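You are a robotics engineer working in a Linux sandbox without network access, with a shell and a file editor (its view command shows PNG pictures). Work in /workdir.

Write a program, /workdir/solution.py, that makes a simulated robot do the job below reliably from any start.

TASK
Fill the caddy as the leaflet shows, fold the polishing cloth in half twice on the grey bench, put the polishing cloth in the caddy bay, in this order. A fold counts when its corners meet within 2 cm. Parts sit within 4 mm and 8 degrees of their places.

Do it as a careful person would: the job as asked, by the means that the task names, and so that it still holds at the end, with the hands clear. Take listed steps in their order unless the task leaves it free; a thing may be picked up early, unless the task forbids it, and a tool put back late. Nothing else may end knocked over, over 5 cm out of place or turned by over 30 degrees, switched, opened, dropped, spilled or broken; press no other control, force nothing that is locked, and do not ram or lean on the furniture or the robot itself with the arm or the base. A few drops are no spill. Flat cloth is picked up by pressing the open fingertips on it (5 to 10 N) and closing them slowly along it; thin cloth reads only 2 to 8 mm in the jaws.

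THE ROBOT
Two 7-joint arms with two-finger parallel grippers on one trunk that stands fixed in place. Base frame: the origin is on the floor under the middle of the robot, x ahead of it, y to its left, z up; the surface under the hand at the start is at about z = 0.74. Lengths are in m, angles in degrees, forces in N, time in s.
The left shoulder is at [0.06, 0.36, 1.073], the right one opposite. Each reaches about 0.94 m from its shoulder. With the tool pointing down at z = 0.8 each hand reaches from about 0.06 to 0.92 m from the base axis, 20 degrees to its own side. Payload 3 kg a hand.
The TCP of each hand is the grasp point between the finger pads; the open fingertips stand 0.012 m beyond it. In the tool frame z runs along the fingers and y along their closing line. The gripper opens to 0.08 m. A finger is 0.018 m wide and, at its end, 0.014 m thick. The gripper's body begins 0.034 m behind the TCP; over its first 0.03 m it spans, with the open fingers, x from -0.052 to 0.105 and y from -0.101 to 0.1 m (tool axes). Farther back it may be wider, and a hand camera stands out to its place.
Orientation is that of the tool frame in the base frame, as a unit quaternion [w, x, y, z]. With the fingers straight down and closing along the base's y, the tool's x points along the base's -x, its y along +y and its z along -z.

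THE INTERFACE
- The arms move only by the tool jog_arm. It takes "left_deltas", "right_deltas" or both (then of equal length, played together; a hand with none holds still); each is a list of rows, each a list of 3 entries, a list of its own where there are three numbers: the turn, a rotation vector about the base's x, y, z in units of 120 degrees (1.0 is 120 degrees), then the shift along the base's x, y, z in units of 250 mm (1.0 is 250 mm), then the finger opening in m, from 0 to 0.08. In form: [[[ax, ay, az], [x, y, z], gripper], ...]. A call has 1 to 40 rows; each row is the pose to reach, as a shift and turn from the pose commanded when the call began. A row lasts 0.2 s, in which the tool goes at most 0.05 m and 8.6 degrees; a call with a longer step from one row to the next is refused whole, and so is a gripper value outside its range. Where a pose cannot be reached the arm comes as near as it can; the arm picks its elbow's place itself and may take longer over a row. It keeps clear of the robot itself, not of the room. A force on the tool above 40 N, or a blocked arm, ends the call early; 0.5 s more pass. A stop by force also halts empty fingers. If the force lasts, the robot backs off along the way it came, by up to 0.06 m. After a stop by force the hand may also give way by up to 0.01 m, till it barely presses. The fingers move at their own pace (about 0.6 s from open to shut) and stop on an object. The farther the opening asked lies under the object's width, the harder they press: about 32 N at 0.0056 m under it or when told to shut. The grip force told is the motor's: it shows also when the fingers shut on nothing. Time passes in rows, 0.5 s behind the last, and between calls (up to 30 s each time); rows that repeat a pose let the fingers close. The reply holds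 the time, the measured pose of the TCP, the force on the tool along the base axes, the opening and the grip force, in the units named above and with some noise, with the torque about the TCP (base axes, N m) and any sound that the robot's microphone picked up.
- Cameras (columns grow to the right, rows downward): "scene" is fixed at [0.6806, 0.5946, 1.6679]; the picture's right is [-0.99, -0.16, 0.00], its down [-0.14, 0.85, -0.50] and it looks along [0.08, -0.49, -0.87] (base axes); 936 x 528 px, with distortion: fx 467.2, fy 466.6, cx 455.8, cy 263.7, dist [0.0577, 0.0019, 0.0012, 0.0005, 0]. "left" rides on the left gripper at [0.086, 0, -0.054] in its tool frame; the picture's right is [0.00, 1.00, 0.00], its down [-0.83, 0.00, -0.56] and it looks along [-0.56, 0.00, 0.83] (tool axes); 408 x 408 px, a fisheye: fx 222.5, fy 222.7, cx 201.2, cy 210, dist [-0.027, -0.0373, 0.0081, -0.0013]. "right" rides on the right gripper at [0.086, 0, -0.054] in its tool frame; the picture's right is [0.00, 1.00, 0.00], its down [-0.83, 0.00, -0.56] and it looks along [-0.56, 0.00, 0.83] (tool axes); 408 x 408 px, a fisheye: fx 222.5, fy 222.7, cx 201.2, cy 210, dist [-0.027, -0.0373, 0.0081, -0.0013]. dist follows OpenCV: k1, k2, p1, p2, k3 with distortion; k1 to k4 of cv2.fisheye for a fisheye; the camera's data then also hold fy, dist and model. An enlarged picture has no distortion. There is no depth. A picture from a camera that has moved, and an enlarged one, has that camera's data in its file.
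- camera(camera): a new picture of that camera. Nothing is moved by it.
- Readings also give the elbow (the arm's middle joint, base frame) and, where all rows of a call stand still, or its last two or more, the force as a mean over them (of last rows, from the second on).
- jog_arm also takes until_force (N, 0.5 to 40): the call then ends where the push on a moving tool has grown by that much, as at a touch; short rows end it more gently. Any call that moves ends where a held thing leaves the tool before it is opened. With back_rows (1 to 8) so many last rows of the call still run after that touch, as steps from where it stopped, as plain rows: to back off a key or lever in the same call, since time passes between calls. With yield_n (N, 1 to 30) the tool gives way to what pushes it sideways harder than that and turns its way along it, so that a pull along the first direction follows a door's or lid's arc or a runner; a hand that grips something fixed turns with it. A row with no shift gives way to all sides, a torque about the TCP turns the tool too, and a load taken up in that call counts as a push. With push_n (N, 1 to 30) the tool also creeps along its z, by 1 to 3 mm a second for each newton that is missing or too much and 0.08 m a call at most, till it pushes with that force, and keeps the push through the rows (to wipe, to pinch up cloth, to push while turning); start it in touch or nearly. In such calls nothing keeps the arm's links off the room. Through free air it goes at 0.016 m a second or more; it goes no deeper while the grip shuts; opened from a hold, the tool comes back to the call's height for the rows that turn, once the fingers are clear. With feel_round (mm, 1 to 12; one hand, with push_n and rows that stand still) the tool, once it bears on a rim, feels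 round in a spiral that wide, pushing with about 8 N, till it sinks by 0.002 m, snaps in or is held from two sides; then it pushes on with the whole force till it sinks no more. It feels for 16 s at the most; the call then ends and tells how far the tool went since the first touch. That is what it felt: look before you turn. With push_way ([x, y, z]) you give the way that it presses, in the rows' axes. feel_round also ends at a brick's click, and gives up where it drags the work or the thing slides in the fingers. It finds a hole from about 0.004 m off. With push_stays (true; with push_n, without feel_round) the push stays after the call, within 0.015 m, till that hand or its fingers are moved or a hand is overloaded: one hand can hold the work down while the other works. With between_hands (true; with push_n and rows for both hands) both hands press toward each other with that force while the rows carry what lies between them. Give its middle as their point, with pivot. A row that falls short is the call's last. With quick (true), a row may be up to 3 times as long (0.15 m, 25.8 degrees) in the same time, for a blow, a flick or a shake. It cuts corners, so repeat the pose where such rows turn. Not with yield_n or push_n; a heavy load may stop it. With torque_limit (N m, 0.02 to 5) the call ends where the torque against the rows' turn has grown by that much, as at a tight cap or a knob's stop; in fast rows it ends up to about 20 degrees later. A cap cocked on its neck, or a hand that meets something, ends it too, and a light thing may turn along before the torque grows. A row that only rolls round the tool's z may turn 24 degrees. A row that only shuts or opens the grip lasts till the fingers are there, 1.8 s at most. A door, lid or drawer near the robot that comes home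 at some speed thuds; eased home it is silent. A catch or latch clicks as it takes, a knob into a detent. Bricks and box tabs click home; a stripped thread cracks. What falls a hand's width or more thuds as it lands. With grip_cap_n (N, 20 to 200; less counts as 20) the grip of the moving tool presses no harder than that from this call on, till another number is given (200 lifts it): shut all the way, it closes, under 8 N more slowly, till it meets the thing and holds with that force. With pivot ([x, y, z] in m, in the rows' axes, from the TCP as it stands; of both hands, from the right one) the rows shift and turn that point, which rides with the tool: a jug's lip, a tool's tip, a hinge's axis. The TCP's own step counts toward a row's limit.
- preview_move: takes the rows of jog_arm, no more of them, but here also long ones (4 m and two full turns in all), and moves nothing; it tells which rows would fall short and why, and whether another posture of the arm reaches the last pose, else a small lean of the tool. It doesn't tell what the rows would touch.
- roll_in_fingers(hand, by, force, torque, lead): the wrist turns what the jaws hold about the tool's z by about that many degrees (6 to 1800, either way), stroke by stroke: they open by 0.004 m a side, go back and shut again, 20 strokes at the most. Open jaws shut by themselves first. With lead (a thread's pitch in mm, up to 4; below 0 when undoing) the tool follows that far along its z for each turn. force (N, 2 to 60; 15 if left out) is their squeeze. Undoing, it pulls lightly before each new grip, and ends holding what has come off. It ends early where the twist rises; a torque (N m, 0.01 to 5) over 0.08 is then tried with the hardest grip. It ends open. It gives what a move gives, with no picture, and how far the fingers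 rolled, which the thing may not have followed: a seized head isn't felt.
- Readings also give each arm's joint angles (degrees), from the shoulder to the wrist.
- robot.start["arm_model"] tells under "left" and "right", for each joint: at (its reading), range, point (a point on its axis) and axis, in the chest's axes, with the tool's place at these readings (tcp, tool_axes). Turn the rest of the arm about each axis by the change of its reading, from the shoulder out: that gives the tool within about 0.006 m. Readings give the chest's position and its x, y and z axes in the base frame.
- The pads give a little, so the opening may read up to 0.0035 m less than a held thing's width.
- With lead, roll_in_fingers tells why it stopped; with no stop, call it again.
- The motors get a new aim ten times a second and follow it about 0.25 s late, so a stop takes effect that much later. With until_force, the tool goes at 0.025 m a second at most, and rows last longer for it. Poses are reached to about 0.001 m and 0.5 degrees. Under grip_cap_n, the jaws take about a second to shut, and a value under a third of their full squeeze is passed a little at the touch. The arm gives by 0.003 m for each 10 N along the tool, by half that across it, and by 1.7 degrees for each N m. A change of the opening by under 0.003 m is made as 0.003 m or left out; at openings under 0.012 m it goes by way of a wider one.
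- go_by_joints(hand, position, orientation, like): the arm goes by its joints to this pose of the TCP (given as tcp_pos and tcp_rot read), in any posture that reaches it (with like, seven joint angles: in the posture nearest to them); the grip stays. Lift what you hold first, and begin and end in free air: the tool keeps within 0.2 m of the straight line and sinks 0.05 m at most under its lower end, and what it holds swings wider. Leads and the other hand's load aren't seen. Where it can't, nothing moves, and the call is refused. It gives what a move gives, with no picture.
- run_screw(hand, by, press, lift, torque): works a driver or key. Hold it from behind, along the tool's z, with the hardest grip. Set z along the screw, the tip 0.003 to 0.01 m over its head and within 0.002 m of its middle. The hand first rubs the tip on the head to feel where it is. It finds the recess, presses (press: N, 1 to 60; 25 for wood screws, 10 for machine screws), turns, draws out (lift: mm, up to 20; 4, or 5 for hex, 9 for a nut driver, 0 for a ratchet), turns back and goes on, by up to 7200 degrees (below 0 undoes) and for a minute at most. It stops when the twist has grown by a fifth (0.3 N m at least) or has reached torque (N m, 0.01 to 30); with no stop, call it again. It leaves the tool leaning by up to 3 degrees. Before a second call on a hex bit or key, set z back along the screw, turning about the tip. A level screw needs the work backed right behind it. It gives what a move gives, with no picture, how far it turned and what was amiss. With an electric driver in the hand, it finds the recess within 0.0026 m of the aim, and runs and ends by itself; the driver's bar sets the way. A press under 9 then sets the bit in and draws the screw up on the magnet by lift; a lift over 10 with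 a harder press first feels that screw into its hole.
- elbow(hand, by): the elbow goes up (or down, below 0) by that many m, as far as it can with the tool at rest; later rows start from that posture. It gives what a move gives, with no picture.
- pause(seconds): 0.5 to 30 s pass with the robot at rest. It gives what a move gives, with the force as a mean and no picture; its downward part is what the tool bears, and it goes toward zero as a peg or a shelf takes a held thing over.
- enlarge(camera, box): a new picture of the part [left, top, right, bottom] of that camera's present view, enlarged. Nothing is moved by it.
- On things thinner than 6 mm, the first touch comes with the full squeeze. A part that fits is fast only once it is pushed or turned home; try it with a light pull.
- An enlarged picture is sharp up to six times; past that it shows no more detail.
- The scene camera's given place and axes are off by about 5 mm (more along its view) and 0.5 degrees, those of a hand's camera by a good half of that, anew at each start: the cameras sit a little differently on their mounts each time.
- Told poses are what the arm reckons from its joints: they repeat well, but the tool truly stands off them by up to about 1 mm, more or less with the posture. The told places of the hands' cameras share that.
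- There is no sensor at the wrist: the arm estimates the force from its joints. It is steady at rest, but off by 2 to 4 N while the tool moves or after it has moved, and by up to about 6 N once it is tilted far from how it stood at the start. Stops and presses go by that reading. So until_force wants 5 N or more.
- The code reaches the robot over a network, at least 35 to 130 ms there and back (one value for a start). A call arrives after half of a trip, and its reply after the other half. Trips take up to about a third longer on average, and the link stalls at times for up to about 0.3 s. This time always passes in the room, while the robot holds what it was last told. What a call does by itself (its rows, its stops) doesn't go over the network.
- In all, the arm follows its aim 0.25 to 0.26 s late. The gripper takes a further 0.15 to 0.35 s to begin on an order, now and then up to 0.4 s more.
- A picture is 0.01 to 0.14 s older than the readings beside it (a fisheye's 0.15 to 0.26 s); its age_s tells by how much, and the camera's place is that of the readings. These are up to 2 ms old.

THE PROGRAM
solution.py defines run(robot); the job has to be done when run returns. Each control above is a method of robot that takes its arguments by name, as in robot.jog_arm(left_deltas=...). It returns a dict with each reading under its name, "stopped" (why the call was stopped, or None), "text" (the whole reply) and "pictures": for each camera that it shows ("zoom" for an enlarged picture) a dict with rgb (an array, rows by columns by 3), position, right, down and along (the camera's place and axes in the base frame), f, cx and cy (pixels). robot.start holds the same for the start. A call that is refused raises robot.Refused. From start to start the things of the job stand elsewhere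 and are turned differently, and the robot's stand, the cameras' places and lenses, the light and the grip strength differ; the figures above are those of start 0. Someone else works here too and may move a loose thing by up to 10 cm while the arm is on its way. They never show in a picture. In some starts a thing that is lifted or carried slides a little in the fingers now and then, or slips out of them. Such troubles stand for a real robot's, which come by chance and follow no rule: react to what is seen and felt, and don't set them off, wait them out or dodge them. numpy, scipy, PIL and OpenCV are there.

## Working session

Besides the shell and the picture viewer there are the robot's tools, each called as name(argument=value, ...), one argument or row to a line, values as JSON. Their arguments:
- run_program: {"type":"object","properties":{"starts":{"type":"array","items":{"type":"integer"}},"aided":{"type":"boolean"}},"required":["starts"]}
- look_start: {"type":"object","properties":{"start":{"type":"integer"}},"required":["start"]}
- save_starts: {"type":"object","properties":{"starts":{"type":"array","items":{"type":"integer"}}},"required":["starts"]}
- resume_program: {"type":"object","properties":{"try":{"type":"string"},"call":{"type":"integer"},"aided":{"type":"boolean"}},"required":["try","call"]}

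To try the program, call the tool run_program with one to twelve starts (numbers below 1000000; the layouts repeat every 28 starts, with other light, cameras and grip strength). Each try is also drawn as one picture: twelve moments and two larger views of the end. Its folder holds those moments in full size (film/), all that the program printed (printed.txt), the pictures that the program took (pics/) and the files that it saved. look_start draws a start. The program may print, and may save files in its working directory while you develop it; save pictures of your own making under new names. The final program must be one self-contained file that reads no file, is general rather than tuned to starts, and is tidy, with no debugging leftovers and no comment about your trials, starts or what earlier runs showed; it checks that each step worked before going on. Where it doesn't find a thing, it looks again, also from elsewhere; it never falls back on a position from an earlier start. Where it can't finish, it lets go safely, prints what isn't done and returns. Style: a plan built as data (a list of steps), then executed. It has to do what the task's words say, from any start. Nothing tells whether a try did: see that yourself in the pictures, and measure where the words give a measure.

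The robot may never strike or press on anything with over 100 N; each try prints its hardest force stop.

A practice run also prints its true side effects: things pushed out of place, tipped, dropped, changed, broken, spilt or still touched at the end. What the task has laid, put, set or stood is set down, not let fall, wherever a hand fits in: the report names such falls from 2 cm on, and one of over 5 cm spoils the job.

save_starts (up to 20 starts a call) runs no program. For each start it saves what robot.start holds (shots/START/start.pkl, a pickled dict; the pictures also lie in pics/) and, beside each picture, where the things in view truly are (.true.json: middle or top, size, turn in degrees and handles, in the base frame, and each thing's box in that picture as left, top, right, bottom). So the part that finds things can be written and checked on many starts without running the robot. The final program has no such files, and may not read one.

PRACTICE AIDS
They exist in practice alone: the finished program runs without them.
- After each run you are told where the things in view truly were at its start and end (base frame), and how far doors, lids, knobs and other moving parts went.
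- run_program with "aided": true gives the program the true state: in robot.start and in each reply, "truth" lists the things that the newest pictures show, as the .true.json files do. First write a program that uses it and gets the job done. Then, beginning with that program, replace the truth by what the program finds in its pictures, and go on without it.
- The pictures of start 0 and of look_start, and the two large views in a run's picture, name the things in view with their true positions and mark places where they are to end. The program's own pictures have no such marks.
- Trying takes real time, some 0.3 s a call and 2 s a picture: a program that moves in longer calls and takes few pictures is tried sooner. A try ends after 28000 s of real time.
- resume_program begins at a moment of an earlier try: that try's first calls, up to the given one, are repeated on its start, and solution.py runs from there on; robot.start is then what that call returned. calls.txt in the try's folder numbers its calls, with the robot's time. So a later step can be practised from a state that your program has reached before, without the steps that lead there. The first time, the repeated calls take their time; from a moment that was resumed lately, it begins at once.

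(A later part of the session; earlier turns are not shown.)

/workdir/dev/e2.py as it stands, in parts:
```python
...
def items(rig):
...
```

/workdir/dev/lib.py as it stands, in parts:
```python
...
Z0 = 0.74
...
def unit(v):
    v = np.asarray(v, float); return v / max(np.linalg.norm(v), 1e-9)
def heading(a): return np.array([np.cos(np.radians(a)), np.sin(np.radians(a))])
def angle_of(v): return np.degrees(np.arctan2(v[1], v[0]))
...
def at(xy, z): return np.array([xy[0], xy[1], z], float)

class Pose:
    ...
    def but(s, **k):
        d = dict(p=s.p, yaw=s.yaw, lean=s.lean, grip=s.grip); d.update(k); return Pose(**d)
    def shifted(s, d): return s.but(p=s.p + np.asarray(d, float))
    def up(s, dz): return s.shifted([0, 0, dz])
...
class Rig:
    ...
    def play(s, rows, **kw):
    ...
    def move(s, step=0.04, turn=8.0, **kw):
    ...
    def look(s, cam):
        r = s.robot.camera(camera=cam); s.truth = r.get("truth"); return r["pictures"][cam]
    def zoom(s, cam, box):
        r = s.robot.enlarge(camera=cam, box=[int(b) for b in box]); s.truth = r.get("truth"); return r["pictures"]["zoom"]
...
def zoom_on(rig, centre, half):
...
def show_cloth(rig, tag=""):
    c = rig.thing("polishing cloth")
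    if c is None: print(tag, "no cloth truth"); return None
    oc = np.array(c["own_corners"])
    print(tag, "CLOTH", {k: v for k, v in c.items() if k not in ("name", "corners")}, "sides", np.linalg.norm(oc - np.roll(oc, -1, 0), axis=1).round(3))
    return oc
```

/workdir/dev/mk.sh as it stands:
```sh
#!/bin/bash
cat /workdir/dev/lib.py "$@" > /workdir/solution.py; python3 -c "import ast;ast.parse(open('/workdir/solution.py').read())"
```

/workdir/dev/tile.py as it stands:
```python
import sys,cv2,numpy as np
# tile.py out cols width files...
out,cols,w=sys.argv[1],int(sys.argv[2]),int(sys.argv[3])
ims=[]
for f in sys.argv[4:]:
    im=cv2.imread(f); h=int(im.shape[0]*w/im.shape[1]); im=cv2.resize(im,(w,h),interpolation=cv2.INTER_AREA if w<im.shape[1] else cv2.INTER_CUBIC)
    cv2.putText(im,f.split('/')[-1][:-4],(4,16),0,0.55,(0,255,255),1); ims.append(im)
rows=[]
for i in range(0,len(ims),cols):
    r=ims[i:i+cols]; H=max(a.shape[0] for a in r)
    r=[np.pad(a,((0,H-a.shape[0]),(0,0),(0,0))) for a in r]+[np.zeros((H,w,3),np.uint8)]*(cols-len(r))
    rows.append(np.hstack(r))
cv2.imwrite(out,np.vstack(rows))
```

View /workdir/out/a.png

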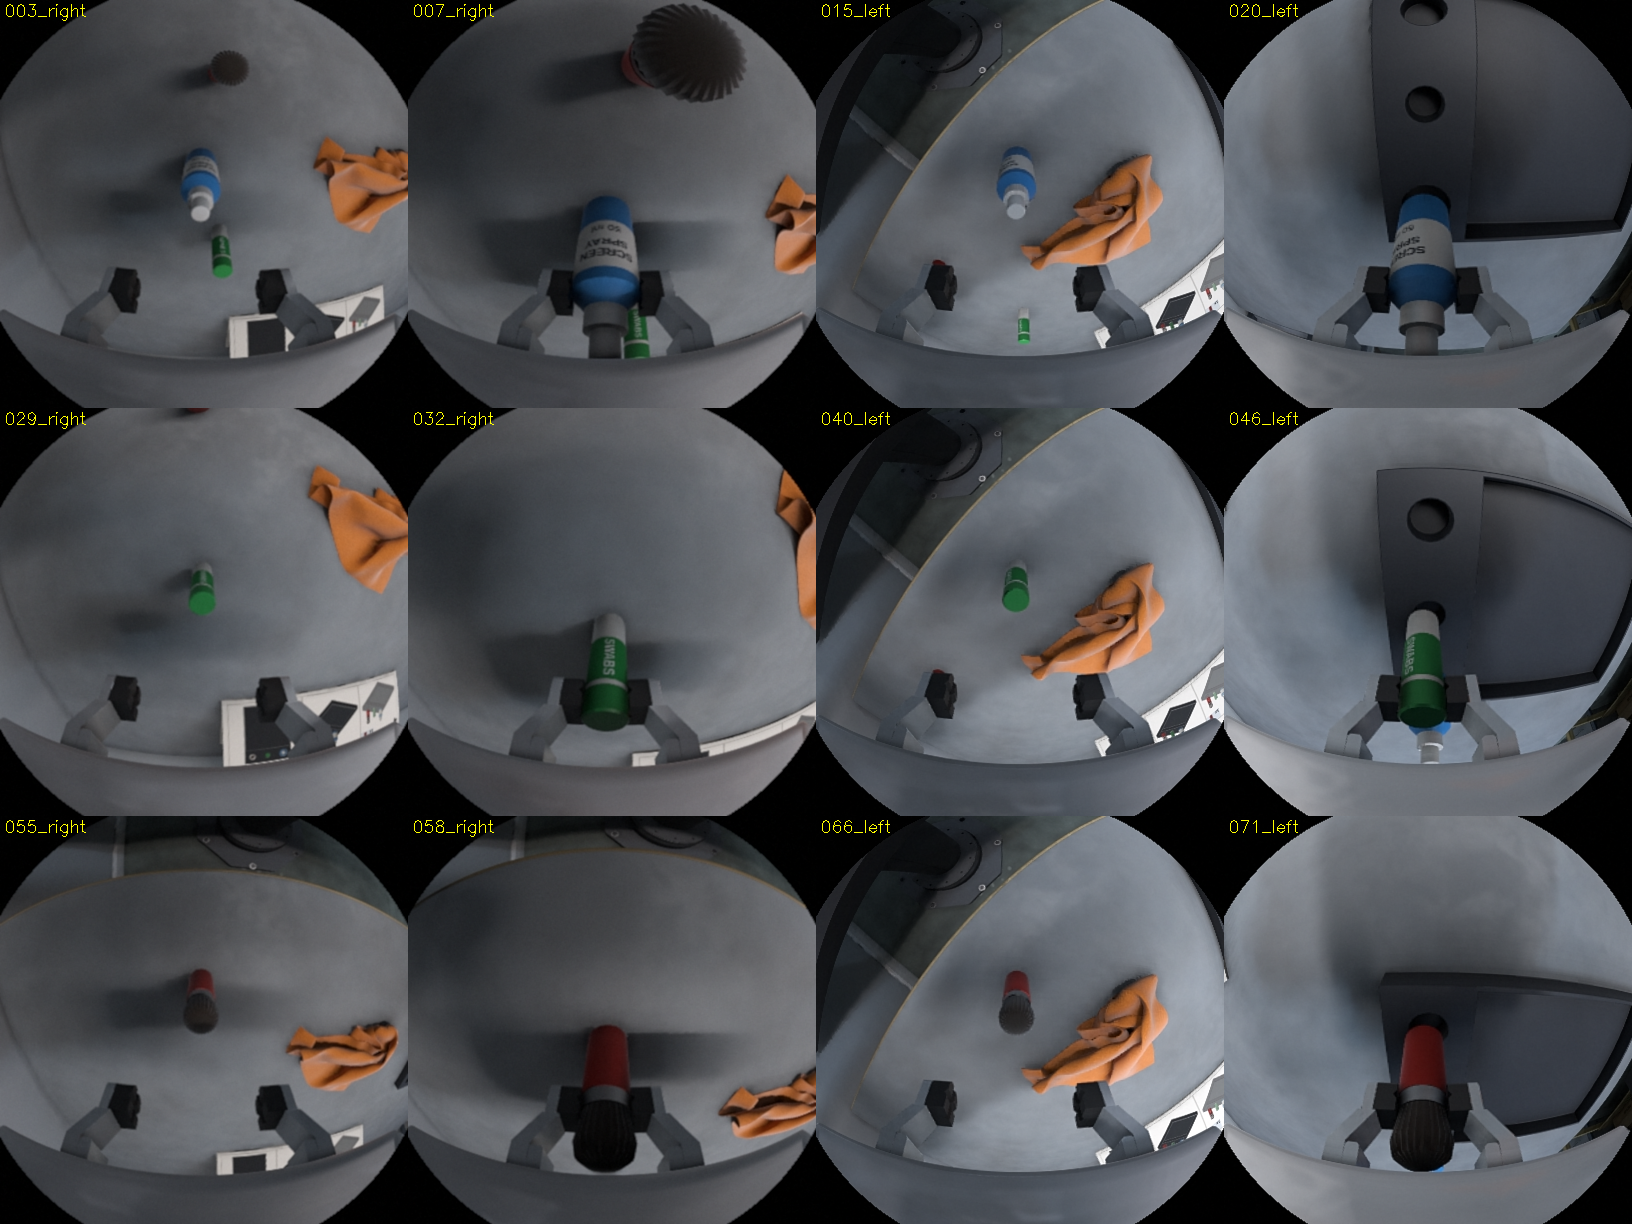

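```bash
cd /workdir; cat >> dev/lib.py <<'E'

def pinch(rig, hand, xy, yaw, lean=(0, 0), opening=0.035, force=7, approach=True):
    g = Pose(at(xy, Z0 + 0.012), yaw, lean, opening)
    if approach: rig.move(**{hand: [g.up(0.07), g.up(0.012)]})
    rig.play({hand: [rig.pose[hand]] * 6}, push_n=force)
    p = rig.pose[hand]
    n = int(np.ceil(opening / 0.005))
    rig.play({hand: [p.but(grip=opening * (1 - (i + 1) / n)) for i in range(n)] + [p.but(grip=0)] * 4}, push_n=force)
E
cat > dev/e3.py <<'E'

def run(robot):
    rig = Rig(robot); rig.truth = robot.start["truth"]
    oc = show_cloth(rig)
    rig.move(left=Pose([0.45,0.4,0.95]))
    pinch(rig,"right",oc[2,:2]+[0.008,0.012],20)
    rig.zoom("right",[100,150,300,350]); show_cloth(rig)
    rig.move(right=rig.pose["right"].up(0.02)); rig.zoom("right",[100,150,300,350]); oc=show_cloth(rig)
    rig.move(right=rig.pose["right"].shifted([-0.02,-0.06,0.02])); rig.look("right"); oc=show_cloth(rig)
    pinch(rig,"left",oc[3,:2]+heading(215)*0.025,-55)
    rig.zoom("left",[100,150,300,350]); show_cloth(rig)
    rig.move(left=rig.pose["left"].up(0.02)); rig.zoom("left",[100,150,300,350]); oc=show_cloth(rig)
    L,R=rig.pose["left"],rig.pose["right"]
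    for w,z in ((0.22,0.95),(0.24,1.10),(0.27,1.10)):
        rig.move(left=L.but(p=[0.55,-0.05+w/2,z],yaw=-45),right=R.but(p=[0.55,-0.05-w/2,z],yaw=45))
        rig.look("scene"); show_cloth(rig)
E
dev/mk.sh dev/e3.py
```

```text
(no output)
```

resume_program(
  try="runs/007_start17",
  call=62,
  aided=true,
)

```text
start 17: the program ran to its end; ended at 172 s after 21 calls; force stops 0; side effects: cc cloth is still touched; picture: runs/008_start17/film.png
truly, at the start (base frame, m): care caddy middle [0.539, 0.36, 0.752], turned -89.0 degrees; pocket spray middle [0.538, -0.225, 0.789], turned -90.0 degrees; swab tube middle [0.63, -0.202, 0.776], turned -96.0 degrees; dusting brush middle [0.442, -0.206, 0.781], turned -87.0 degrees; polishing cloth middle [0.541, 0.036, 0.755], its own corners [[0.573, 0.102, 0.746], [0.51, 0.059, 0.741], [0.499, -0.083, 0.741], [0.645, 0.063, 0.741]], 25% lying open; grey bench top [0.738, 0.125, 0.74], turned -90.0 degrees; caddy bay top [0.511, 0.359, 0.744], turned -89.0 degrees
truly, at the end (base frame, m): care caddy middle [0.537, 0.359, 0.752], turned -89.0 degrees; pocket spray middle [0.633, 0.427, 0.793], turned 57.0 degrees; swab tube middle [0.635, 0.356, 0.78], turned 35.0 degrees; dusting brush middle [0.636, 0.293, 0.785], turned 50.0 degrees; polishing cloth middle [0.542, -0.034, 0.98], its own corners [[0.511, 0.104, 0.831], [0.514, -0.154, 0.851], [0.544, -0.191, 1.087], [0.552, 0.089, 1.076]], 13% lying open; grey bench top [0.738, 0.125, 0.74], turned -90.0 degrees; caddy bay top [0.509, 0.359, 0.744], turned -89.0 degrees
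1  r [0.5063, -0.0727, 0.7685] F[0.3, -0.3, -1.8] w0.0018 g22.9  
 CLOTH {'centre': [0.541, 0.036, 0.755], 'top_z': 0.793, 'own_corners': [[0.572, 0.102, 0.744], [0.51, 0.059, 0.741], [0.498, -0.077, 0.756], [0.647, 0.062, 0.741]], 'lies_open': 0.25} sides [0.076 0.137 0.204 0.085]
  t=156.4 real 4.3 rows 2  r [0.4868, -0.1318, 0.789] F[-1.3, 0.1, -2.8] w0.0018 g23.1  
 CLOTH {'centre': [0.535, 0.008, 0.755], 'top_z': 0.791, 'own_corners': [[0.572, 0.07, 0.744], [0.503, 0.043, 0.741], [0.478, -0.136, 0.776], [0.652, 0.057, 0.741]], 'lies_open': 0.33} sides [0.074 0.184 0.262 0.081]
  t=159.7 real 11.1 rows 13  l [0.6315, 0.0421, 0.7646] F[0.7, -0.5, 0.0] w0.0345 g0.1  
  t=161.5 real 5.7 rows 6 {'push_n': 7} l [0.6321, 0.0428, 0.7536] F[0.7, 0.3, 5.8] w0.0345 g0.1  
  t=166.2 real 16.8 rows 12 {'push_n': 7} l [0.6323, 0.0425, 0.7536] F[0.6, 0.9, 6.9] w0.0025 g22.7  
 CLOTH {'centre': [0.537, 0.01, 0.755], 'top_z': 0.791, 'own_corners': [[0.573, 0.071, 0.744], [0.503, 0.043, 0.741], [0.478, -0.136, 0.776], [0.639, 0.048, 0.74]], 'lies_open': 0.33} sides [0.075 0.184 0.247 0.07 ]
  t=167.1 real 3.0 rows 1  l [0.6314, 0.0433, 0.7692] F[3.4, 0.1, 0.0] w0.0025 g22.7  
 CLOTH {'centre': [0.537, 0.011, 0.756], 'top_z': 0.791, 'own_corners': [[0.573, 0.071, 0.744], [0.503, 0.043, 0.741], [0.478, -0.136, 0.776], [0.635, 0.047, 0.749]], 'lies_open': 0.33} sides [0.075 0.184 0.243 0.067]
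  t=168.7 real 8.0 rows 5  l [0.5492, 0.0607, 0.9457] F[2.4, -3.2, -0.6] w0.0025 g22.8 | r [0.5507, -0.16, 0.951] F[1.4, 0.1, -1.3] w0.0018 g22.8  
 CLOTH {'centre': [0.544, -0.028, 0.832], 'top_z': 0.953, 'own_corners': [[0.546, 0.051, 0.741], [0.51, -0.029, 0.741], [0.544, -0.168, 0.938], [0.552, 0.065, 0.926]], 'lies_open': 0.2} sides [0.088 0.243 0.233 0.186]
  t=170.9 real 8.5 rows 4  l [0.5499, 0.0707, 1.0962] F[4.3, 0.2, 0.7] w0.0025 g23.6 | r [0.5506, -0.1689, 1.0996] F[-0.5, 0.5, -0.4] w0.0018 g23.0  
 CLOTH {'centre': [0.544, -0.032, 0.97], 'top_z': 1.102, 'own_corners': [[0.512, 0.116, 0.833], [0.527, -0.154, 0.84], [0.544, -0.177, 1.087], [0.553, 0.075, 1.076]], 'lies_open': 0.15} sides [0.271 0.249 0.252 0.25 ]
  t=171.8 real 3.2 rows 1  l [0.549, 0.0841, 1.097] F[2.7, -4.0, -1.1] w0.0025 g23.1 | r [0.5511, -0.1829, 1.1002] F[0.3, 3.9, 0.1] w0.0018 g23.2  
 CLOTH {'centre': [0.542, -0.035, 0.98], 'top_z': 1.102, 'own_corners': [[0.517, 0.104, 0.831], [0.519, -0.157, 0.85], [0.544, -0.191, 1.087], [0.552, 0.089, 1.076]], 'lies_open': 0.12} sides [0.262 0.241 0.28  0.248]
```

```bash
cd /workdir; cut -c1-250 runs/008_start17/printed.txt | head -9;  python3 dev/tile.py out/a.png 3 520 $(ls runs/008_start17/pics/*.png | grep -v "000_" | tail -8)
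```

```text
 CLOTH {'centre': [0.541, 0.036, 0.755], 'top_z': 0.792, 'own_corners': [[0.573, 0.102, 0.746], [0.51, 0.059, 0.741], [0.499, -0.083, 0.741], [0.645, 0.063, 0.741]], 'lies_open': 0.25} sides [0.076 0.142 0.206 0.082]
  t=141.1 real 1.0 rows 2  l [0.4506, 0.4005, 0.9506] F[2.3, -2.2, -0.1] w0.0795 g0.0  
  t=144.2 real 5.5 rows 9  r [0.5072, -0.0722, 0.7642] F[-0.2, 1.1, -1.7] w0.0345 g0.0  
  t=146.0 real 5.3 rows 6 {'push_n': 7} r [0.5076, -0.0718, 0.7534] F[-0.4, -0.7, 6.4] w0.0348 g0.9  
  t=154.0 real 29.4 rows 12 {'push_n': 7} r [0.5081, -0.0715, 0.7535] F[-0.4, -1.8, 6.7] w0.0027 g4.0  
 CLOTH {'centre': [0.541, 0.038, 0.755], 'top_z': 0.793, 'own_corners': [[0.572, 0.103, 0.744], [0.51, 0.059, 0.741], [0.499, -0.075, 0.74], [0.647, 0.062, 0.741]], 'lies_open': 0.25} sides [0.076 0.134 0.202 0.086]
   OFF right [-0.0018 -0.0012 -0.005 ]
  t=155.4 real 5.0 rows 1  r [0.5063, -0.0727, 0.7685] F[0.3, -0.3, -1.8] w0.0018 g22.9  
 CLOTH {'centre': [0.541, 0.036, 0.755], 'top_z': 0.793, 'own_corners': [[0.572, 0.102, 0.744], [0.51, 0.059, 0.741], [0.498, -0.077, 0.756], [0.647, 0.062, 0.741]], 'lies_open': 0.25} sides [0.076 0.137 0.204 0.085]
```

View /workdir/out/a.png

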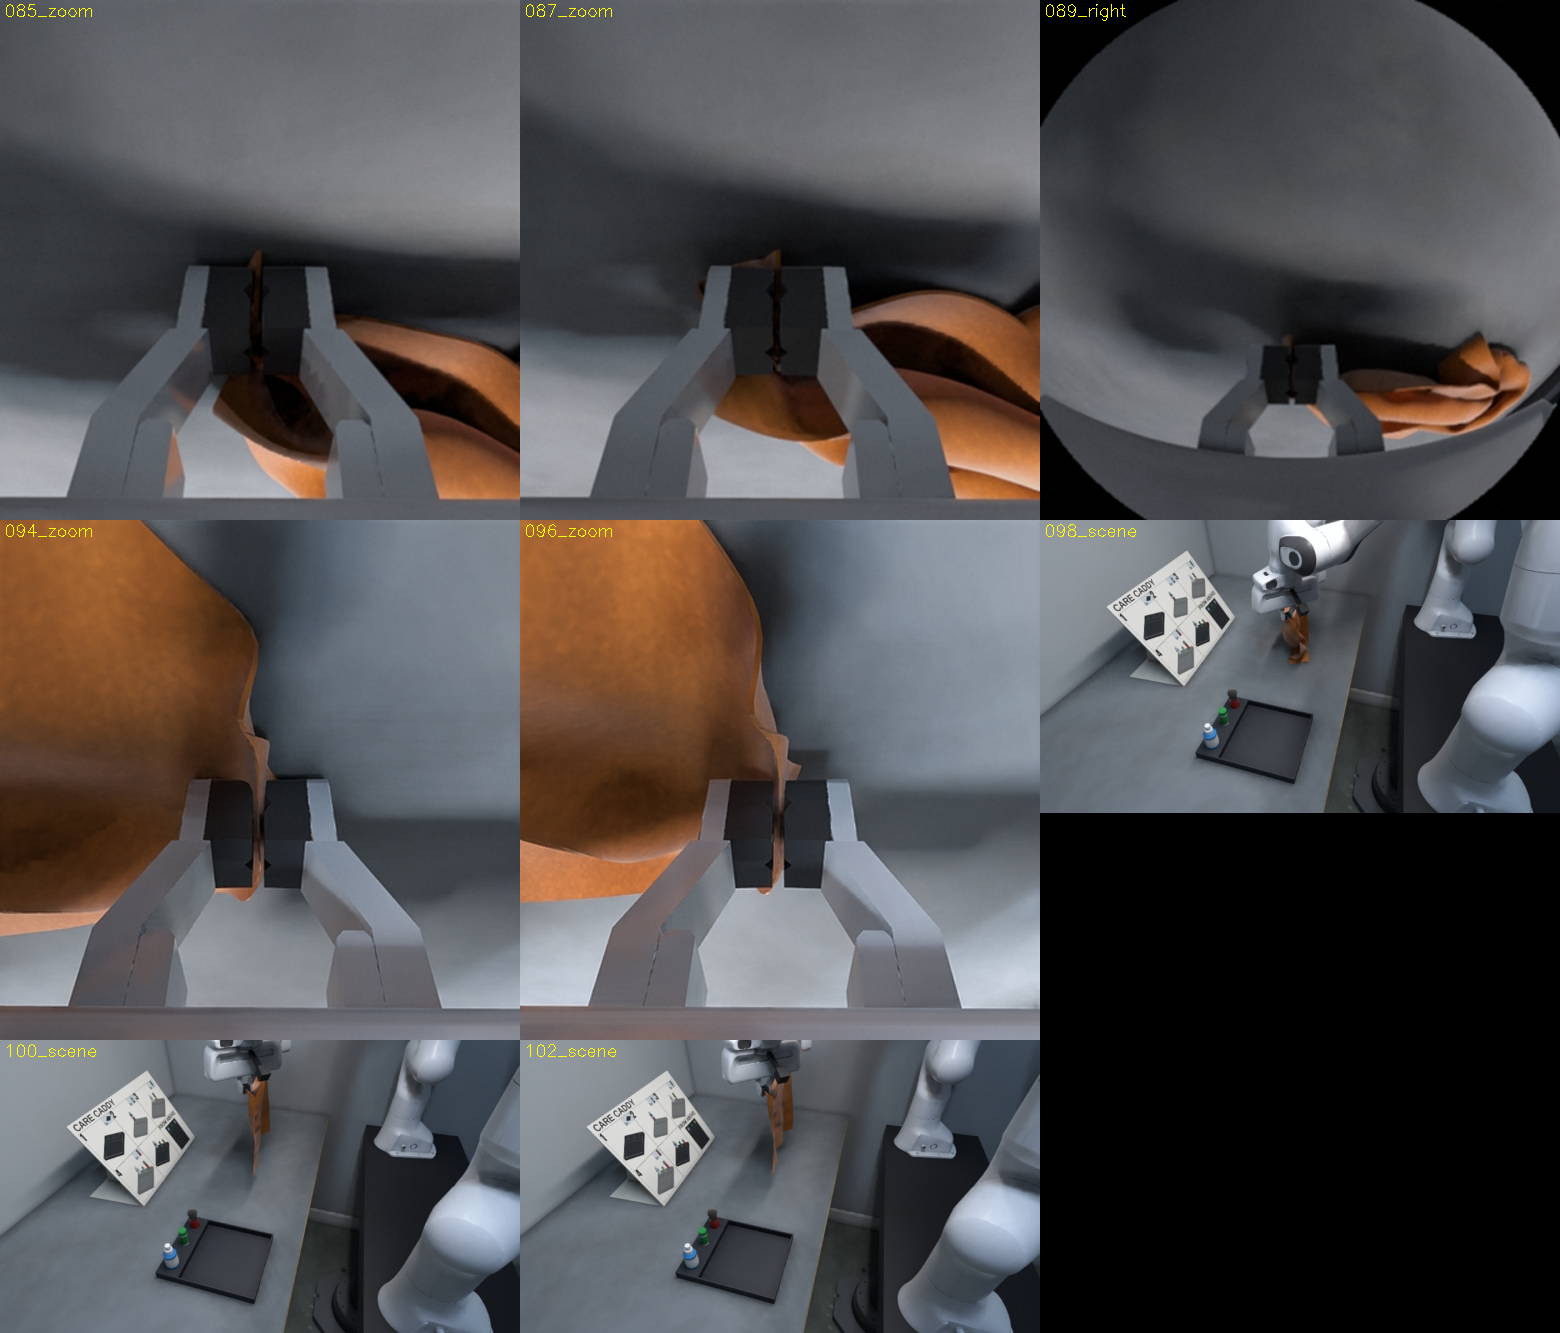

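```bash
cd /workdir; tail -2 runs/008_start17/calls.txt; cat > dev/e4.py <<'E'

def run(robot):
    rig = Rig(robot); rig.truth = robot.start["truth"]
    oc = show_cloth(rig); print(rig.pose)
    L,R=rig.pose["left"],rig.pose["right"]
    def both(x,z,w=0.26,y=-0.05): return dict(left=L.but(p=[x,y+w/2,z]),right=R.but(p=[x,y-w/2,z]))
    rig.move(**both(0.34,1.06),step=0.03); rig.look("scene"); show_cloth(rig)
    rig.move(**both(0.50,0.87),step=0.02); rig.look("scene"); show_cloth(rig)
    rig.move(**both(0.62,0.78),step=0.02); rig.look("scene"); show_cloth(rig)
    rig.move(**both(0.66,0.757),step=0.02); rig.look("scene"); show_cloth(rig)
    L,R=rig.pose["left"],rig.pose["right"]
    rig.move(left=L.but(grip=0.035),right=R.but(grip=0.035)); show_cloth(rig)
    L,R=rig.pose["left"],rig.pose["right"]
    rig.move(left=[L.up(0.1),Pose([0.5,-0.05,0.95],0,(-30,0))],right=[R.up(0.1),Pose([0.45,-0.4,0.95])]); rig.look("scene"); rig.look("left");show_cloth(rig)
E
dev/mk.sh dev/e4.py
```

```text
82 171.8 s jog_arm
83 171.9 s camera
```

resume_program(
  try="runs/008_start17",
  call=83,
  aided=true,
)

```text
start 17: the program ran to its end; ended at 186 s after 12 calls; force stops 0; side effects: none; picture: runs/009_start17/film.png
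truly, at the start (base frame, m): care caddy middle [0.539, 0.36, 0.752], turned -89.0 degrees; pocket spray middle [0.538, -0.225, 0.789], turned -90.0 degrees; swab tube middle [0.63, -0.202, 0.776], turned -96.0 degrees; dusting brush middle [0.442, -0.206, 0.781], turned -87.0 degrees; polishing cloth middle [0.541, 0.036, 0.755], its own corners [[0.573, 0.102, 0.746], [0.51, 0.059, 0.741], [0.499, -0.083, 0.741], [0.645, 0.063, 0.741]], 25% lying open; grey bench top [0.738, 0.125, 0.74], turned -90.0 degrees; caddy bay top [0.511, 0.359, 0.744], turned -89.0 degrees
truly, at the end (base frame, m): care caddy middle [0.537, 0.359, 0.752], turned -89.0 degrees; pocket spray middle [0.633, 0.427, 0.793], turned 57.0 degrees; swab tube middle [0.635, 0.356, 0.78], turned 35.0 degrees; dusting brush middle [0.636, 0.293, 0.785], turned 50.0 degrees; polishing cloth middle [0.547, -0.039, 0.742], its own corners [[0.391, 0.102, 0.741], [0.42, -0.183, 0.741], [0.656, -0.185, 0.742], [0.677, 0.091, 0.741]], 90% lying open; grey bench top [0.738, 0.125, 0.74], turned -90.0 degrees; caddy bay top [0.509, 0.359, 0.744], turned -89.0 degrees
'own_corners': [[0.517, 0.104, 0.831], [0.519, -0.157, 0.85], [0.544, -0.191, 1.087], [0.552, 0.089, 1.076]], 'lies_open': 0.12} sides [0.262 0.241 0.28  0.248]
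{'left': Pose([0.5492, 0.0841, 1.0966], -45.3, [-0.3, -0.0], 0.000), 'right': Pose([0.5512, -0.1826, 1.0997], 45.0, [0.1, 0.0], 0.000)}
  t=174.1 real 8.8 rows 8  l [0.3405, 0.0817, 1.0593] F[2.3, -1.1, -0.7] w0.0025 g22.9 | r [0.3399, -0.1819, 1.0597] F[1.0, 1.1, -0.1] w0.0018 g22.7  
 CLOTH {'centre': [0.324, -0.034, 0.94], 'top_z': 1.063, 'own_corners': [[0.282, 0.109, 0.796], [0.299, -0.161, 0.809], [0.332, -0.189, 1.047], [0.343, 0.086, 1.039]], 'lies_open': 0.2} sides [0.271 0.242 0.275 0.252]
  t=177.3 real 12.9 rows 13  l [0.5004, 0.0814, 0.87] F[-0.1, 0.0, 1.6] w0.0025 g23.0 | r [0.4996, -0.1811, 0.8702] F[0.5, -0.1, -1.2] w0.0018 g23.2  
 CLOTH {'centre': [0.468, -0.033, 0.784], 'top_z': 0.873, 'own_corners': [[0.358, 0.107, 0.741], [0.397, -0.171, 0.741], [0.493, -0.189, 0.857], [0.504, 0.086, 0.85]], 'lies_open': 0.46} sides [0.281 0.152 0.275 0.183]
  t=179.6 real 8.5 rows 8  l [0.6205, 0.0814, 0.7807] F[1.8, -2.4, -1.2] w0.0025 g22.8 | r [0.6199, -0.181, 0.7806] F[-0.1, 1.2, 0.6] w0.0018 g22.7  
 CLOTH {'centre': [0.518, -0.034, 0.748], 'top_z': 0.783, 'own_corners': [[0.366, 0.109, 0.741], [0.395, -0.174, 0.741], [0.613, -0.19, 0.767], [0.624, 0.086, 0.76]], 'lies_open': 0.83} sides [0.284 0.22  0.276 0.26 ]
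  t=180.8 real 4.7 rows 3  l [0.6603, 0.0809, 0.7564] F[0.6, -0.9, 0.2] w0.0025 g23.1 | r [0.6601, -0.1816, 0.7572] F[0.1, 1.9, -1.7] w0.0018 g23.0  
 CLOTH {'centre': [0.548, -0.039, 0.743], 'top_z': 0.76, 'own_corners': [[0.391, 0.102, 0.741], [0.42, -0.183, 0.741], [0.653, -0.19, 0.744], [0.665, 0.088, 0.741]], 'lies_open': 0.89} sides [0.286 0.233 0.278 0.274]
  t=182.1 real 4.0 rows 1  l [0.6603, 0.0816, 0.7566] F[1.0, 0.0, 0.6] w0.0355 g0.0 | r [0.6599, -0.1816, 0.757] F[0.2, 1.1, -1.9] w0.0348 g0.1  
 CLOTH {'centre': [0.548, -0.039, 0.743], 'top_z': 0.76, 'own_corners': [[0.391, 0.102, 0.741], [0.42, -0.183, 0.741], [0.653, -0.19, 0.744], [0.665, 0.088, 0.741]], 'lies_open': 0.89} sides [0.286 0.233 0.278 0.274]
  t=186.0 real 5.0 rows 13  l [0.5006, -0.0473, 0.9494] F[1.8, -0.8, -0.3] w0.08 g0.0 | r [0.4501, -0.4013, 0.9501] F[0.9, -0.8, -1.0] w0.08 g0.1  
 CLOTH {'centre': [0.547, -0.039, 0.742], 'top_z': 0.758, 'own_corners': [[0.391, 0.102, 0.741], [0.42, -0.183, 0.741], [0.656, -0.185, 0.742], [0.677, 0.091, 0.741]], 'lies_open': 0.9} sides [0.286 0.236 0.277 0.286]
```

```bash
cd /workdir; cat > dev/last.sh <<'E'
#!/bin/bash
# last.sh n cols width [run]
R=${4:-$(ls -d /workdir/runs/* | tail -1)}
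python3 /workdir/dev/tile.py /workdir/out/a.png $2 $3 $(ls $R/pics/*.png | grep -v "/000_" | tail -$1); echo $R; tail -1 $R/calls.txt
E
chmod +x dev/last.sh; dev/last.sh 6 3 600
```

```text
/workdir/runs/009_start17
95 186.2 s camera
```

View /workdir/out/a.png

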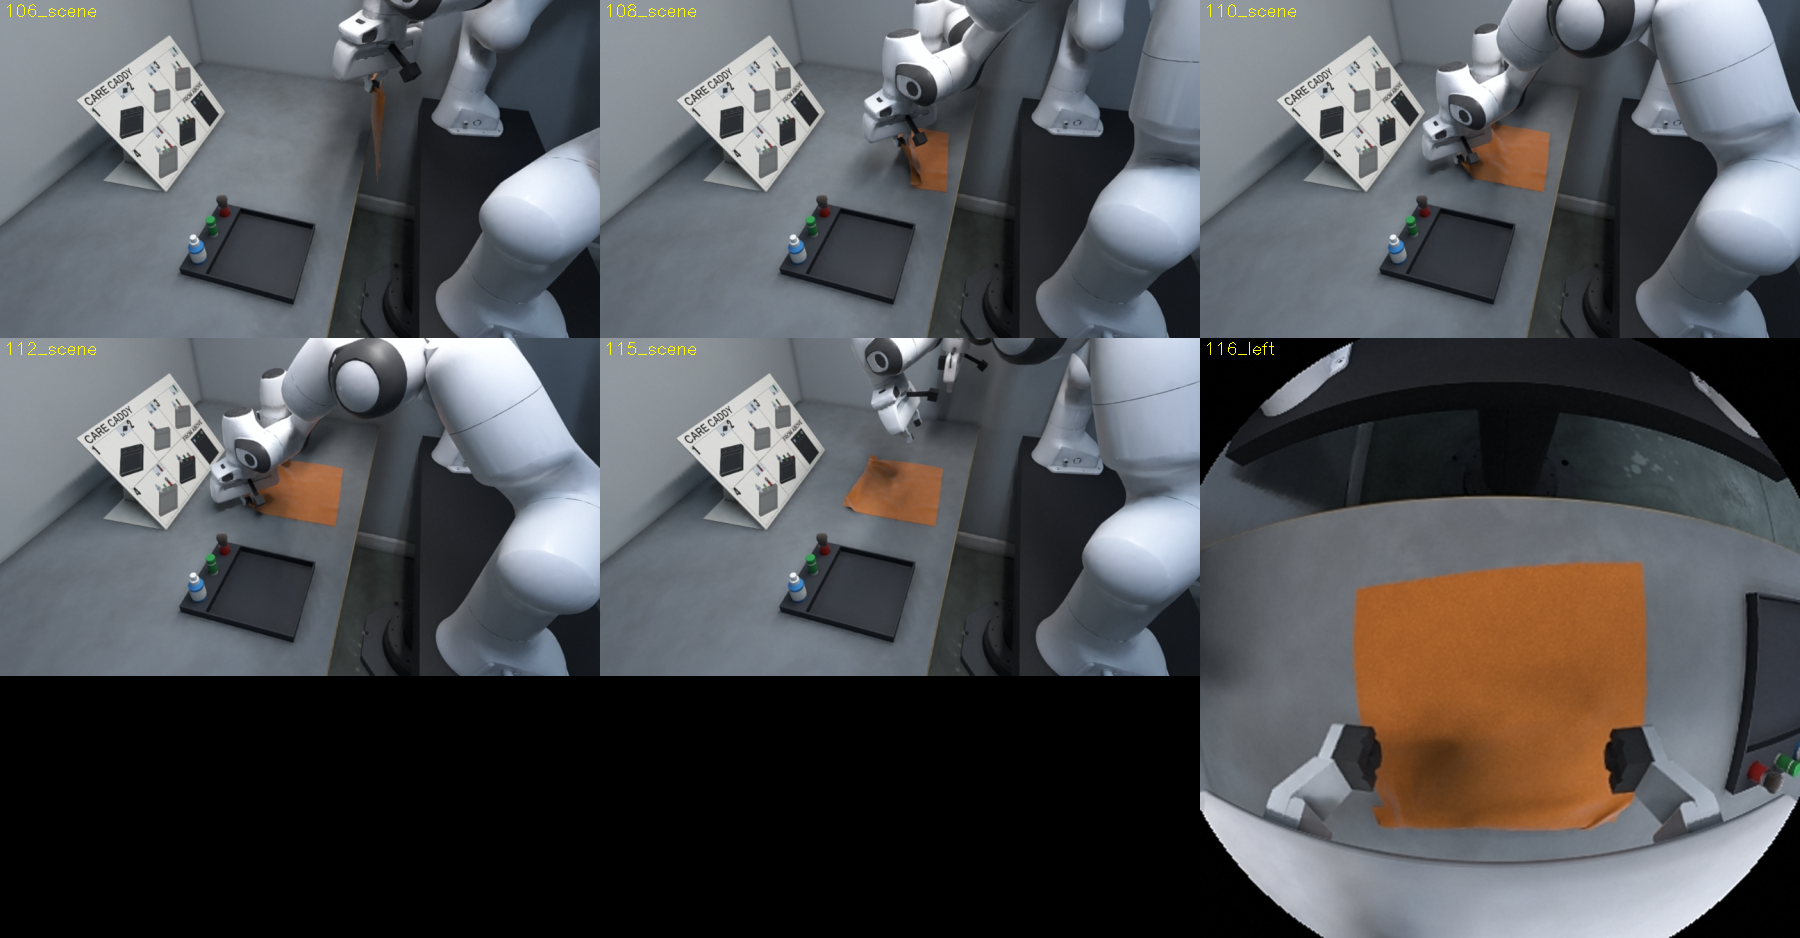

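```bash
cd /workdir; cat > dev/e5.py <<'E'

def run(robot):
    rig = Rig(robot); rig.truth = robot.start["truth"]
    oc = show_cloth(rig); print(rig.pose)
    rig.move(left=Pose([0.66,0.08,0.80],0)); rig.zoom("left",[130,130,280,280])
    rig.move(left=Pose([0.66,0.08,0.80],-120)); rig.zoom("left",[130,130,280,280])
    rig.move(left=Pose([0.45,0.3,0.9],0),right=Pose([0.65,-0.18,0.80],0)); rig.zoom("right",[130,130,280,280])
    rig.move(right=Pose([0.65,-0.18,0.80],120)); rig.zoom("right",[130,130,280,280])
    rig.move(right=Pose([0.56,-0.05,0.92],180,(30,0))); rig.look("right")
E
dev/mk.sh dev/e5.py
```

```text
(no output)
```

resume_program(
  try="runs/009_start17",
  call=95,
  aided=true,
)

```text
start 17: the program ran to its end; ended at 205 s after 10 calls; force stops 0; side effects: none; picture: runs/010_start17/film.png
truly, at the start (base frame, m): care caddy middle [0.539, 0.36, 0.752], turned -89.0 degrees; pocket spray middle [0.538, -0.225, 0.789], turned -90.0 degrees; swab tube middle [0.63, -0.202, 0.776], turned -96.0 degrees; dusting brush middle [0.442, -0.206, 0.781], turned -87.0 degrees; polishing cloth middle [0.541, 0.036, 0.755], its own corners [[0.573, 0.102, 0.746], [0.51, 0.059, 0.741], [0.499, -0.083, 0.741], [0.645, 0.063, 0.741]], 25% lying open; grey bench top [0.738, 0.125, 0.74], turned -90.0 degrees; caddy bay top [0.511, 0.359, 0.744], turned -89.0 degrees
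truly, at the end (base frame, m): care caddy middle [0.537, 0.359, 0.752], turned -89.0 degrees; pocket spray middle [0.633, 0.427, 0.793], turned 57.0 degrees; swab tube middle [0.635, 0.356, 0.78], turned 35.0 degrees; dusting brush middle [0.636, 0.293, 0.785], turned 50.0 degrees; polishing cloth middle [0.547, -0.039, 0.742], its own corners [[0.391, 0.102, 0.741], [0.42, -0.183, 0.741], [0.656, -0.185, 0.742], [0.677, 0.091, 0.741]], 90% lying open; grey bench top [0.738, 0.125, 0.74], turned -90.0 degrees; caddy bay top [0.509, 0.359, 0.744], turned -89.0 degrees; care caddy leaflet middle [0.939, 0.046, 0.873], turned -87.0 degrees
 CLOTH {'centre': [0.547, -0.039, 0.742], 'top_z': 0.758, 'own_corners': [[0.391, 0.102, 0.741], [0.42, -0.183, 0.741], [0.656, -0.185, 0.742], [0.677, 0.091, 0.741]], 'lies_open': 0.9} sides [0.286 0.236 0.277 0.286]
{'left': Pose([0.5006, -0.0474, 0.9497], 0.0, [-30.1, 0.5], 0.080), 'right': Pose([0.45, -0.4014, 0.9501], 0.1, [-0.3, -0.0], 0.080)}
  t=188.9 real 2.4 rows 7  l [0.6595, 0.0783, 0.8003] F[0.8, -0.8, -0.2] w0.08 g0.0  
  t=192.6 real 3.5 rows 15  l [0.6592, 0.0788, 0.8005] F[1.9, 0.4, -0.9] w0.08 g0.0  
  t=197.0 real 4.8 rows 15  l [0.4494, 0.2982, 0.8999] F[2.5, -0.7, -1.8] w0.08 g0.1 | r [0.6501, -0.1812, 0.8009] F[0.9, 1.0, -0.8] w0.08 g0.1  
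  t=201.4 real 4.4 rows 15  r [0.6494, -0.1803, 0.8008] F[0.5, 0.7, -1.7] w0.08 g0.0  
  t=204.6 real 3.4 rows 12  r [0.559, -0.0506, 0.9201] F[-0.9, 1.1, -1.3] w0.08 g0.1
```

```bash
cd /workdir; dev/last.sh 5 3 520
```

```text
/workdir/runs/010_start17
105 204.6 s camera
```

View /workdir/out/a.png

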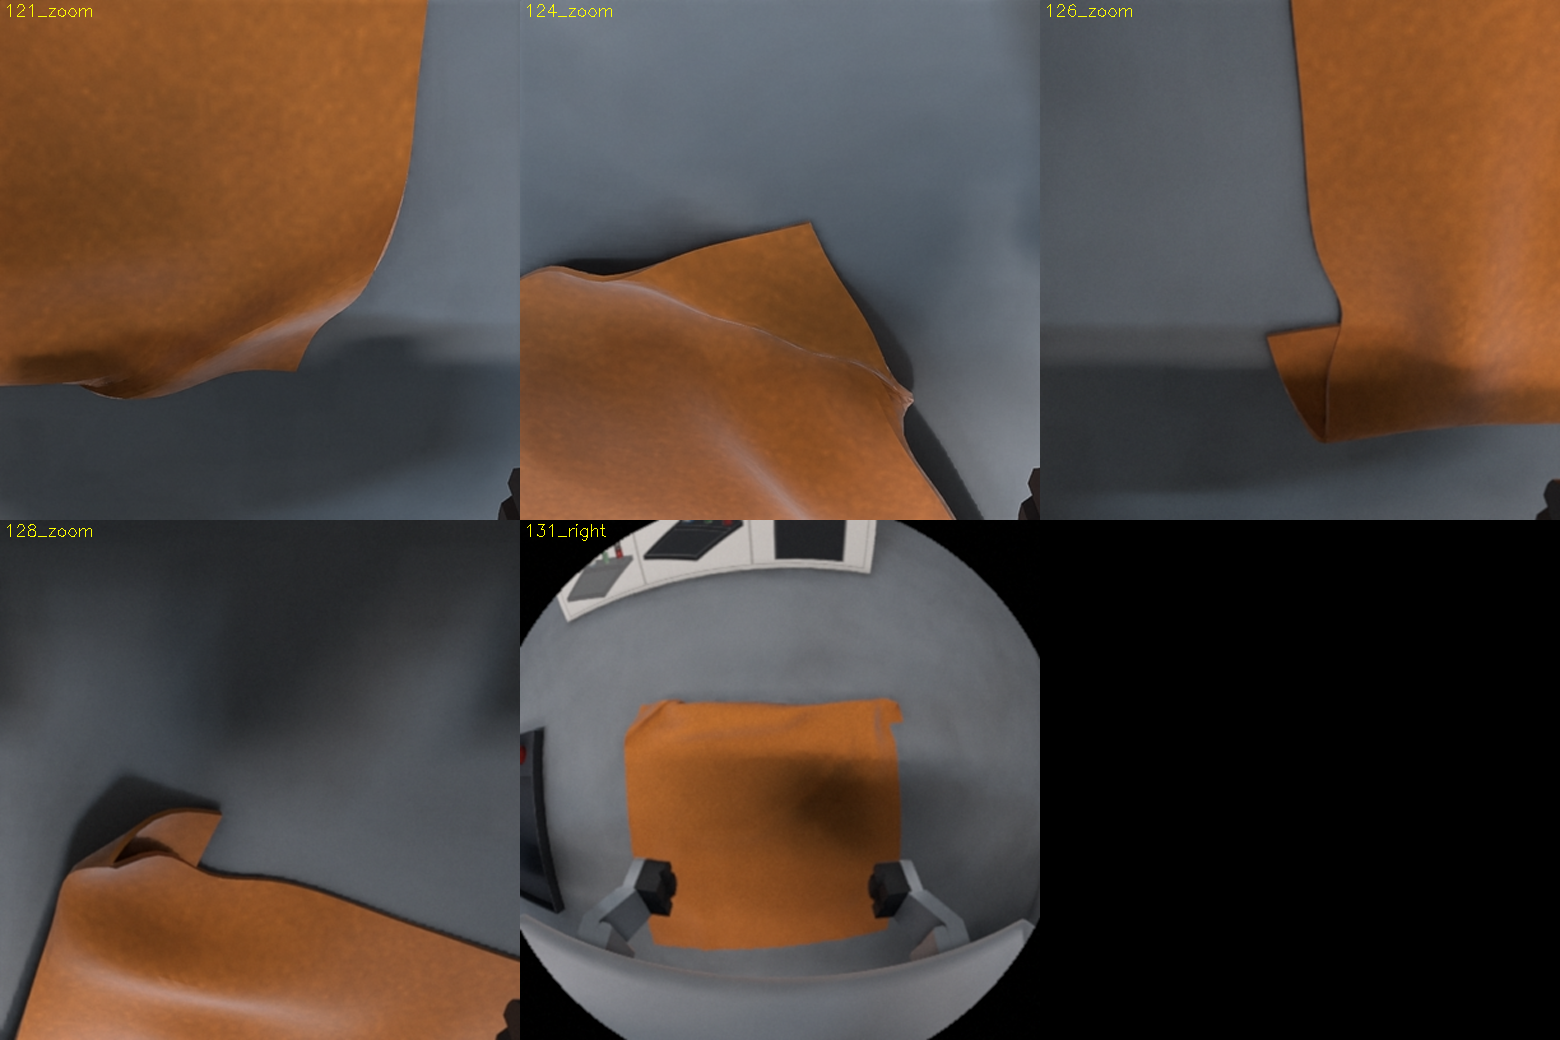

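```bash
cd /workdir; cat >> dev/lib.py <<'E'

def pinch2(rig, poses, force=7):
    rig.move(**{h: [g.up(0.05), g.up(0.006)] for h, g in poses.items()})
    rig.play({h: [rig.pose[h]] * 5 for h in poses}, push_n=force)
    rig.play({h: [rig.pose[h].but(grip=0)] * 2 for h in poses}, push_n=force, grip_cap_n=60)
def close_up(rig, hands=("left","right")):
    for h in hands: rig.zoom(h,[120,170,280,330])
E
cat > dev/e6.py <<'E'

def run(robot):
    rig = Rig(robot); rig.truth = robot.start["truth"]
    oc = show_cloth(rig); a,b=oc[0,:2],oc[1,:2]
    e=unit(a-b); f=np.array([e[1],-e[0]]); fa=angle_of(f)
    L=Pose(at(a-e*0.012+f*0.018,Z0+0.012),fa-90,grip=0.02)
    R=Pose(at(b+e*0.012+f*0.010,Z0+0.012),fa+90,grip=0.03)
    pinch2(rig,dict(left=L,right=R)); close_up(rig); show_cloth(rig)
    L,R=L.but(grip=0),R.but(grip=0)
    def both(d,z): return L.shifted(at(f*d,z)),R.shifted(at(f*d,z))
    def go(pts,**k):
        P=[both(*p) for p in pts]; rig.move(left=[p[0] for p in P],right=[p[1] for p in P],**k)
    go([(0.01,0.03)],step=0.02); close_up(rig); show_cloth(rig)
    go([(0.06,0.09),(0.14,0.13),(0.2,0.08),(0.255,0.02),(0.26,0.008)],step=0.02); close_up(rig); show_cloth(rig)
    rig.move(left=rig.pose["left"].but(grip=0.03),right=rig.pose["right"].but(grip=0.03)); close_up(rig); show_cloth(rig)
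    rig.move(left=rig.pose["left"].up(0.04),right=rig.pose["right"].up(0.04),step=0.02); close_up(rig); show_cloth(rig)
    rig.move(right=Pose([0.45,-0.4,0.95]),left=Pose([0.58,-0.05,0.92],0,(-30,0))); rig.look("left"); zoom_on(rig,[0.6,-0.04,0.74],[0.1,0.17,0.01]); show_cloth(rig)
E
dev/mk.sh dev/e6.py
```

```text
(no output)
```

resume_program(
  try="runs/009_start17",
  call=95,
  aided=true,
)

```text
start 17: the program ran to its end; ended at 211 s after 21 calls; force stops 0; side effects: none; picture: runs/011_start17/film.png
truly, at the start (base frame, m): care caddy middle [0.539, 0.36, 0.752], turned -89.0 degrees; pocket spray middle [0.538, -0.225, 0.789], turned -90.0 degrees; swab tube middle [0.63, -0.202, 0.776], turned -96.0 degrees; dusting brush middle [0.442, -0.206, 0.781], turned -87.0 degrees; polishing cloth middle [0.541, 0.036, 0.755], its own corners [[0.573, 0.102, 0.746], [0.51, 0.059, 0.741], [0.499, -0.083, 0.741], [0.645, 0.063, 0.741]], 25% lying open; grey bench top [0.738, 0.125, 0.74], turned -90.0 degrees; caddy bay top [0.511, 0.359, 0.744], turned -89.0 degrees
truly, at the end (base frame, m): care caddy middle [0.537, 0.359, 0.752], turned -89.0 degrees; pocket spray middle [0.633, 0.427, 0.793], turned 57.0 degrees; swab tube middle [0.635, 0.356, 0.78], turned 35.0 degrees; dusting brush middle [0.636, 0.293, 0.785], turned 50.0 degrees; polishing cloth middle [0.603, -0.056, 0.746], its own corners [[0.466, -0.022, 0.741], [0.695, -0.152, 0.76], [0.679, -0.188, 0.741], [0.661, 0.093, 0.741]], 52% lying open; grey bench top [0.738, 0.125, 0.74], turned -90.0 degrees; caddy bay top [0.509, 0.359, 0.744], turned -89.0 degrees; care caddy leaflet middle [0.939, 0.046, 0.873], turned -87.0 degrees
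, 0.7576] F[3.5, -1.6, 0.0] w0.0198 g0.0 | r [0.4282, -0.1699, 0.7577] F[-0.2, -0.1, -1.3] w0.0305 g0.1  
  t=192.6 real 4.5 rows 5 {'push_n': 7} l [0.4098, 0.0905, 0.7537] F[0.6, 1.0, 7.3] w0.0198 g0.0 | r [0.4288, -0.1696, 0.7535] F[0.6, -0.5, 5.0] w0.0305 g0.4  
  t=198.3 real 20.0 rows 2 {'push_n': 7, 'grip_cap_n': 60} l [0.4108, 0.0904, 0.7537] F[0.8, -0.6, 7.7] w0.0005 g1.3 | r [0.4288, -0.1695, 0.7538] F[0.7, 0.8, 3.1] w0.0022 g23.0  
 CLOTH {'centre': [0.542, -0.041, 0.743], 'top_z': 0.758, 'own_corners': [[0.394, 0.101, 0.741], [0.43, -0.176, 0.747], [0.645, -0.186, 0.741], [0.675, 0.093, 0.741]], 'lies_open': 0.89} sides [0.279 0.215 0.281 0.281]
  t=199.6 real 3.9 rows 2  l [0.4188, 0.0937, 0.7792] F[1.8, -0.7, 0.2] w0.0 g0.0 | r [0.438, -0.1699, 0.7795] F[-0.3, 0.4, -1.2] w0.002 g23.0  
 CLOTH {'centre': [0.544, -0.042, 0.744], 'top_z': 0.779, 'own_corners': [[0.386, 0.097, 0.741], [0.439, -0.177, 0.773], [0.647, -0.185, 0.741], [0.675, 0.093, 0.741]], 'lies_open': 0.87} sides [0.281 0.211 0.279 0.289]
  t=204.2 real 15.4 rows 19  l [0.6684, 0.1185, 0.7576] F[1.4, -0.8, 1.2] w0.0 g0.1 | r [0.6875, -0.1445, 0.7575] F[-0.4, 0.2, -0.3] w0.0022 g23.0  
 CLOTH {'centre': [0.603, -0.056, 0.746], 'top_z': 0.778, 'own_corners': [[0.466, -0.023, 0.741], [0.689, -0.151, 0.751], [0.679, -0.188, 0.741], [0.661, 0.093, 0.741]], 'lies_open': 0.52} sides [0.257 0.04  0.282 0.227]
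  t=205.5 real 3.9 rows 1  l [0.6682, 0.1185, 0.7574] F[0.3, -1.1, 0.9] w0.03 g0.0 | r [0.6874, -0.1446, 0.7572] F[0.2, 0.6, -1.1] w0.0302 g0.0  
 CLOTH {'centre': [0.603, -0.056, 0.746], 'top_z': 0.777, 'own_corners': [[0.466, -0.022, 0.741], [0.695, -0.152, 0.759], [0.679, -0.188, 0.741], [0.661, 0.093, 0.741]], 'lies_open': 0.52} sides [0.264 0.043 0.282 0.226]
  t=206.6 real 2.7 rows 2  l [0.6674, 0.1189, 0.7973] F[2.3, -0.4, -0.9] w0.03 g0.0 | r [0.687, -0.1447, 0.7968] F[0.9, -1.3, -1.3] w0.0302 g0.1  
 CLOTH {'centre': [0.603, -0.056, 0.746], 'top_z': 0.777, 'own_corners': [[0.466, -0.022, 0.741], [0.695, -0.152, 0.76], [0.679, -0.188, 0.741], [0.661, 0.093, 0.741]], 'lies_open': 0.52} sides [0.264 0.044 0.282 0.226]
  t=210.3 real 4.3 rows 15  l [0.5787, -0.0489, 0.9172] F[2.1, 0.0, -0.7] w0.08 g0.2 | r [0.4489, -0.4009, 0.9471] F[0.2, 0.2, -0.9] w0.08 g0.0  
 CLOTH {'centre': [0.603, -0.056, 0.746], 'top_z': 0.777, 'own_corners': [[0.466, -0.022, 0.741], [0.695, -0.152, 0.76], [0.679, -0.188, 0.741], [0.661, 0.093, 0.741]], 'lies_open': 0.52} sides [0.264 0.044 0.282 0.226]
```

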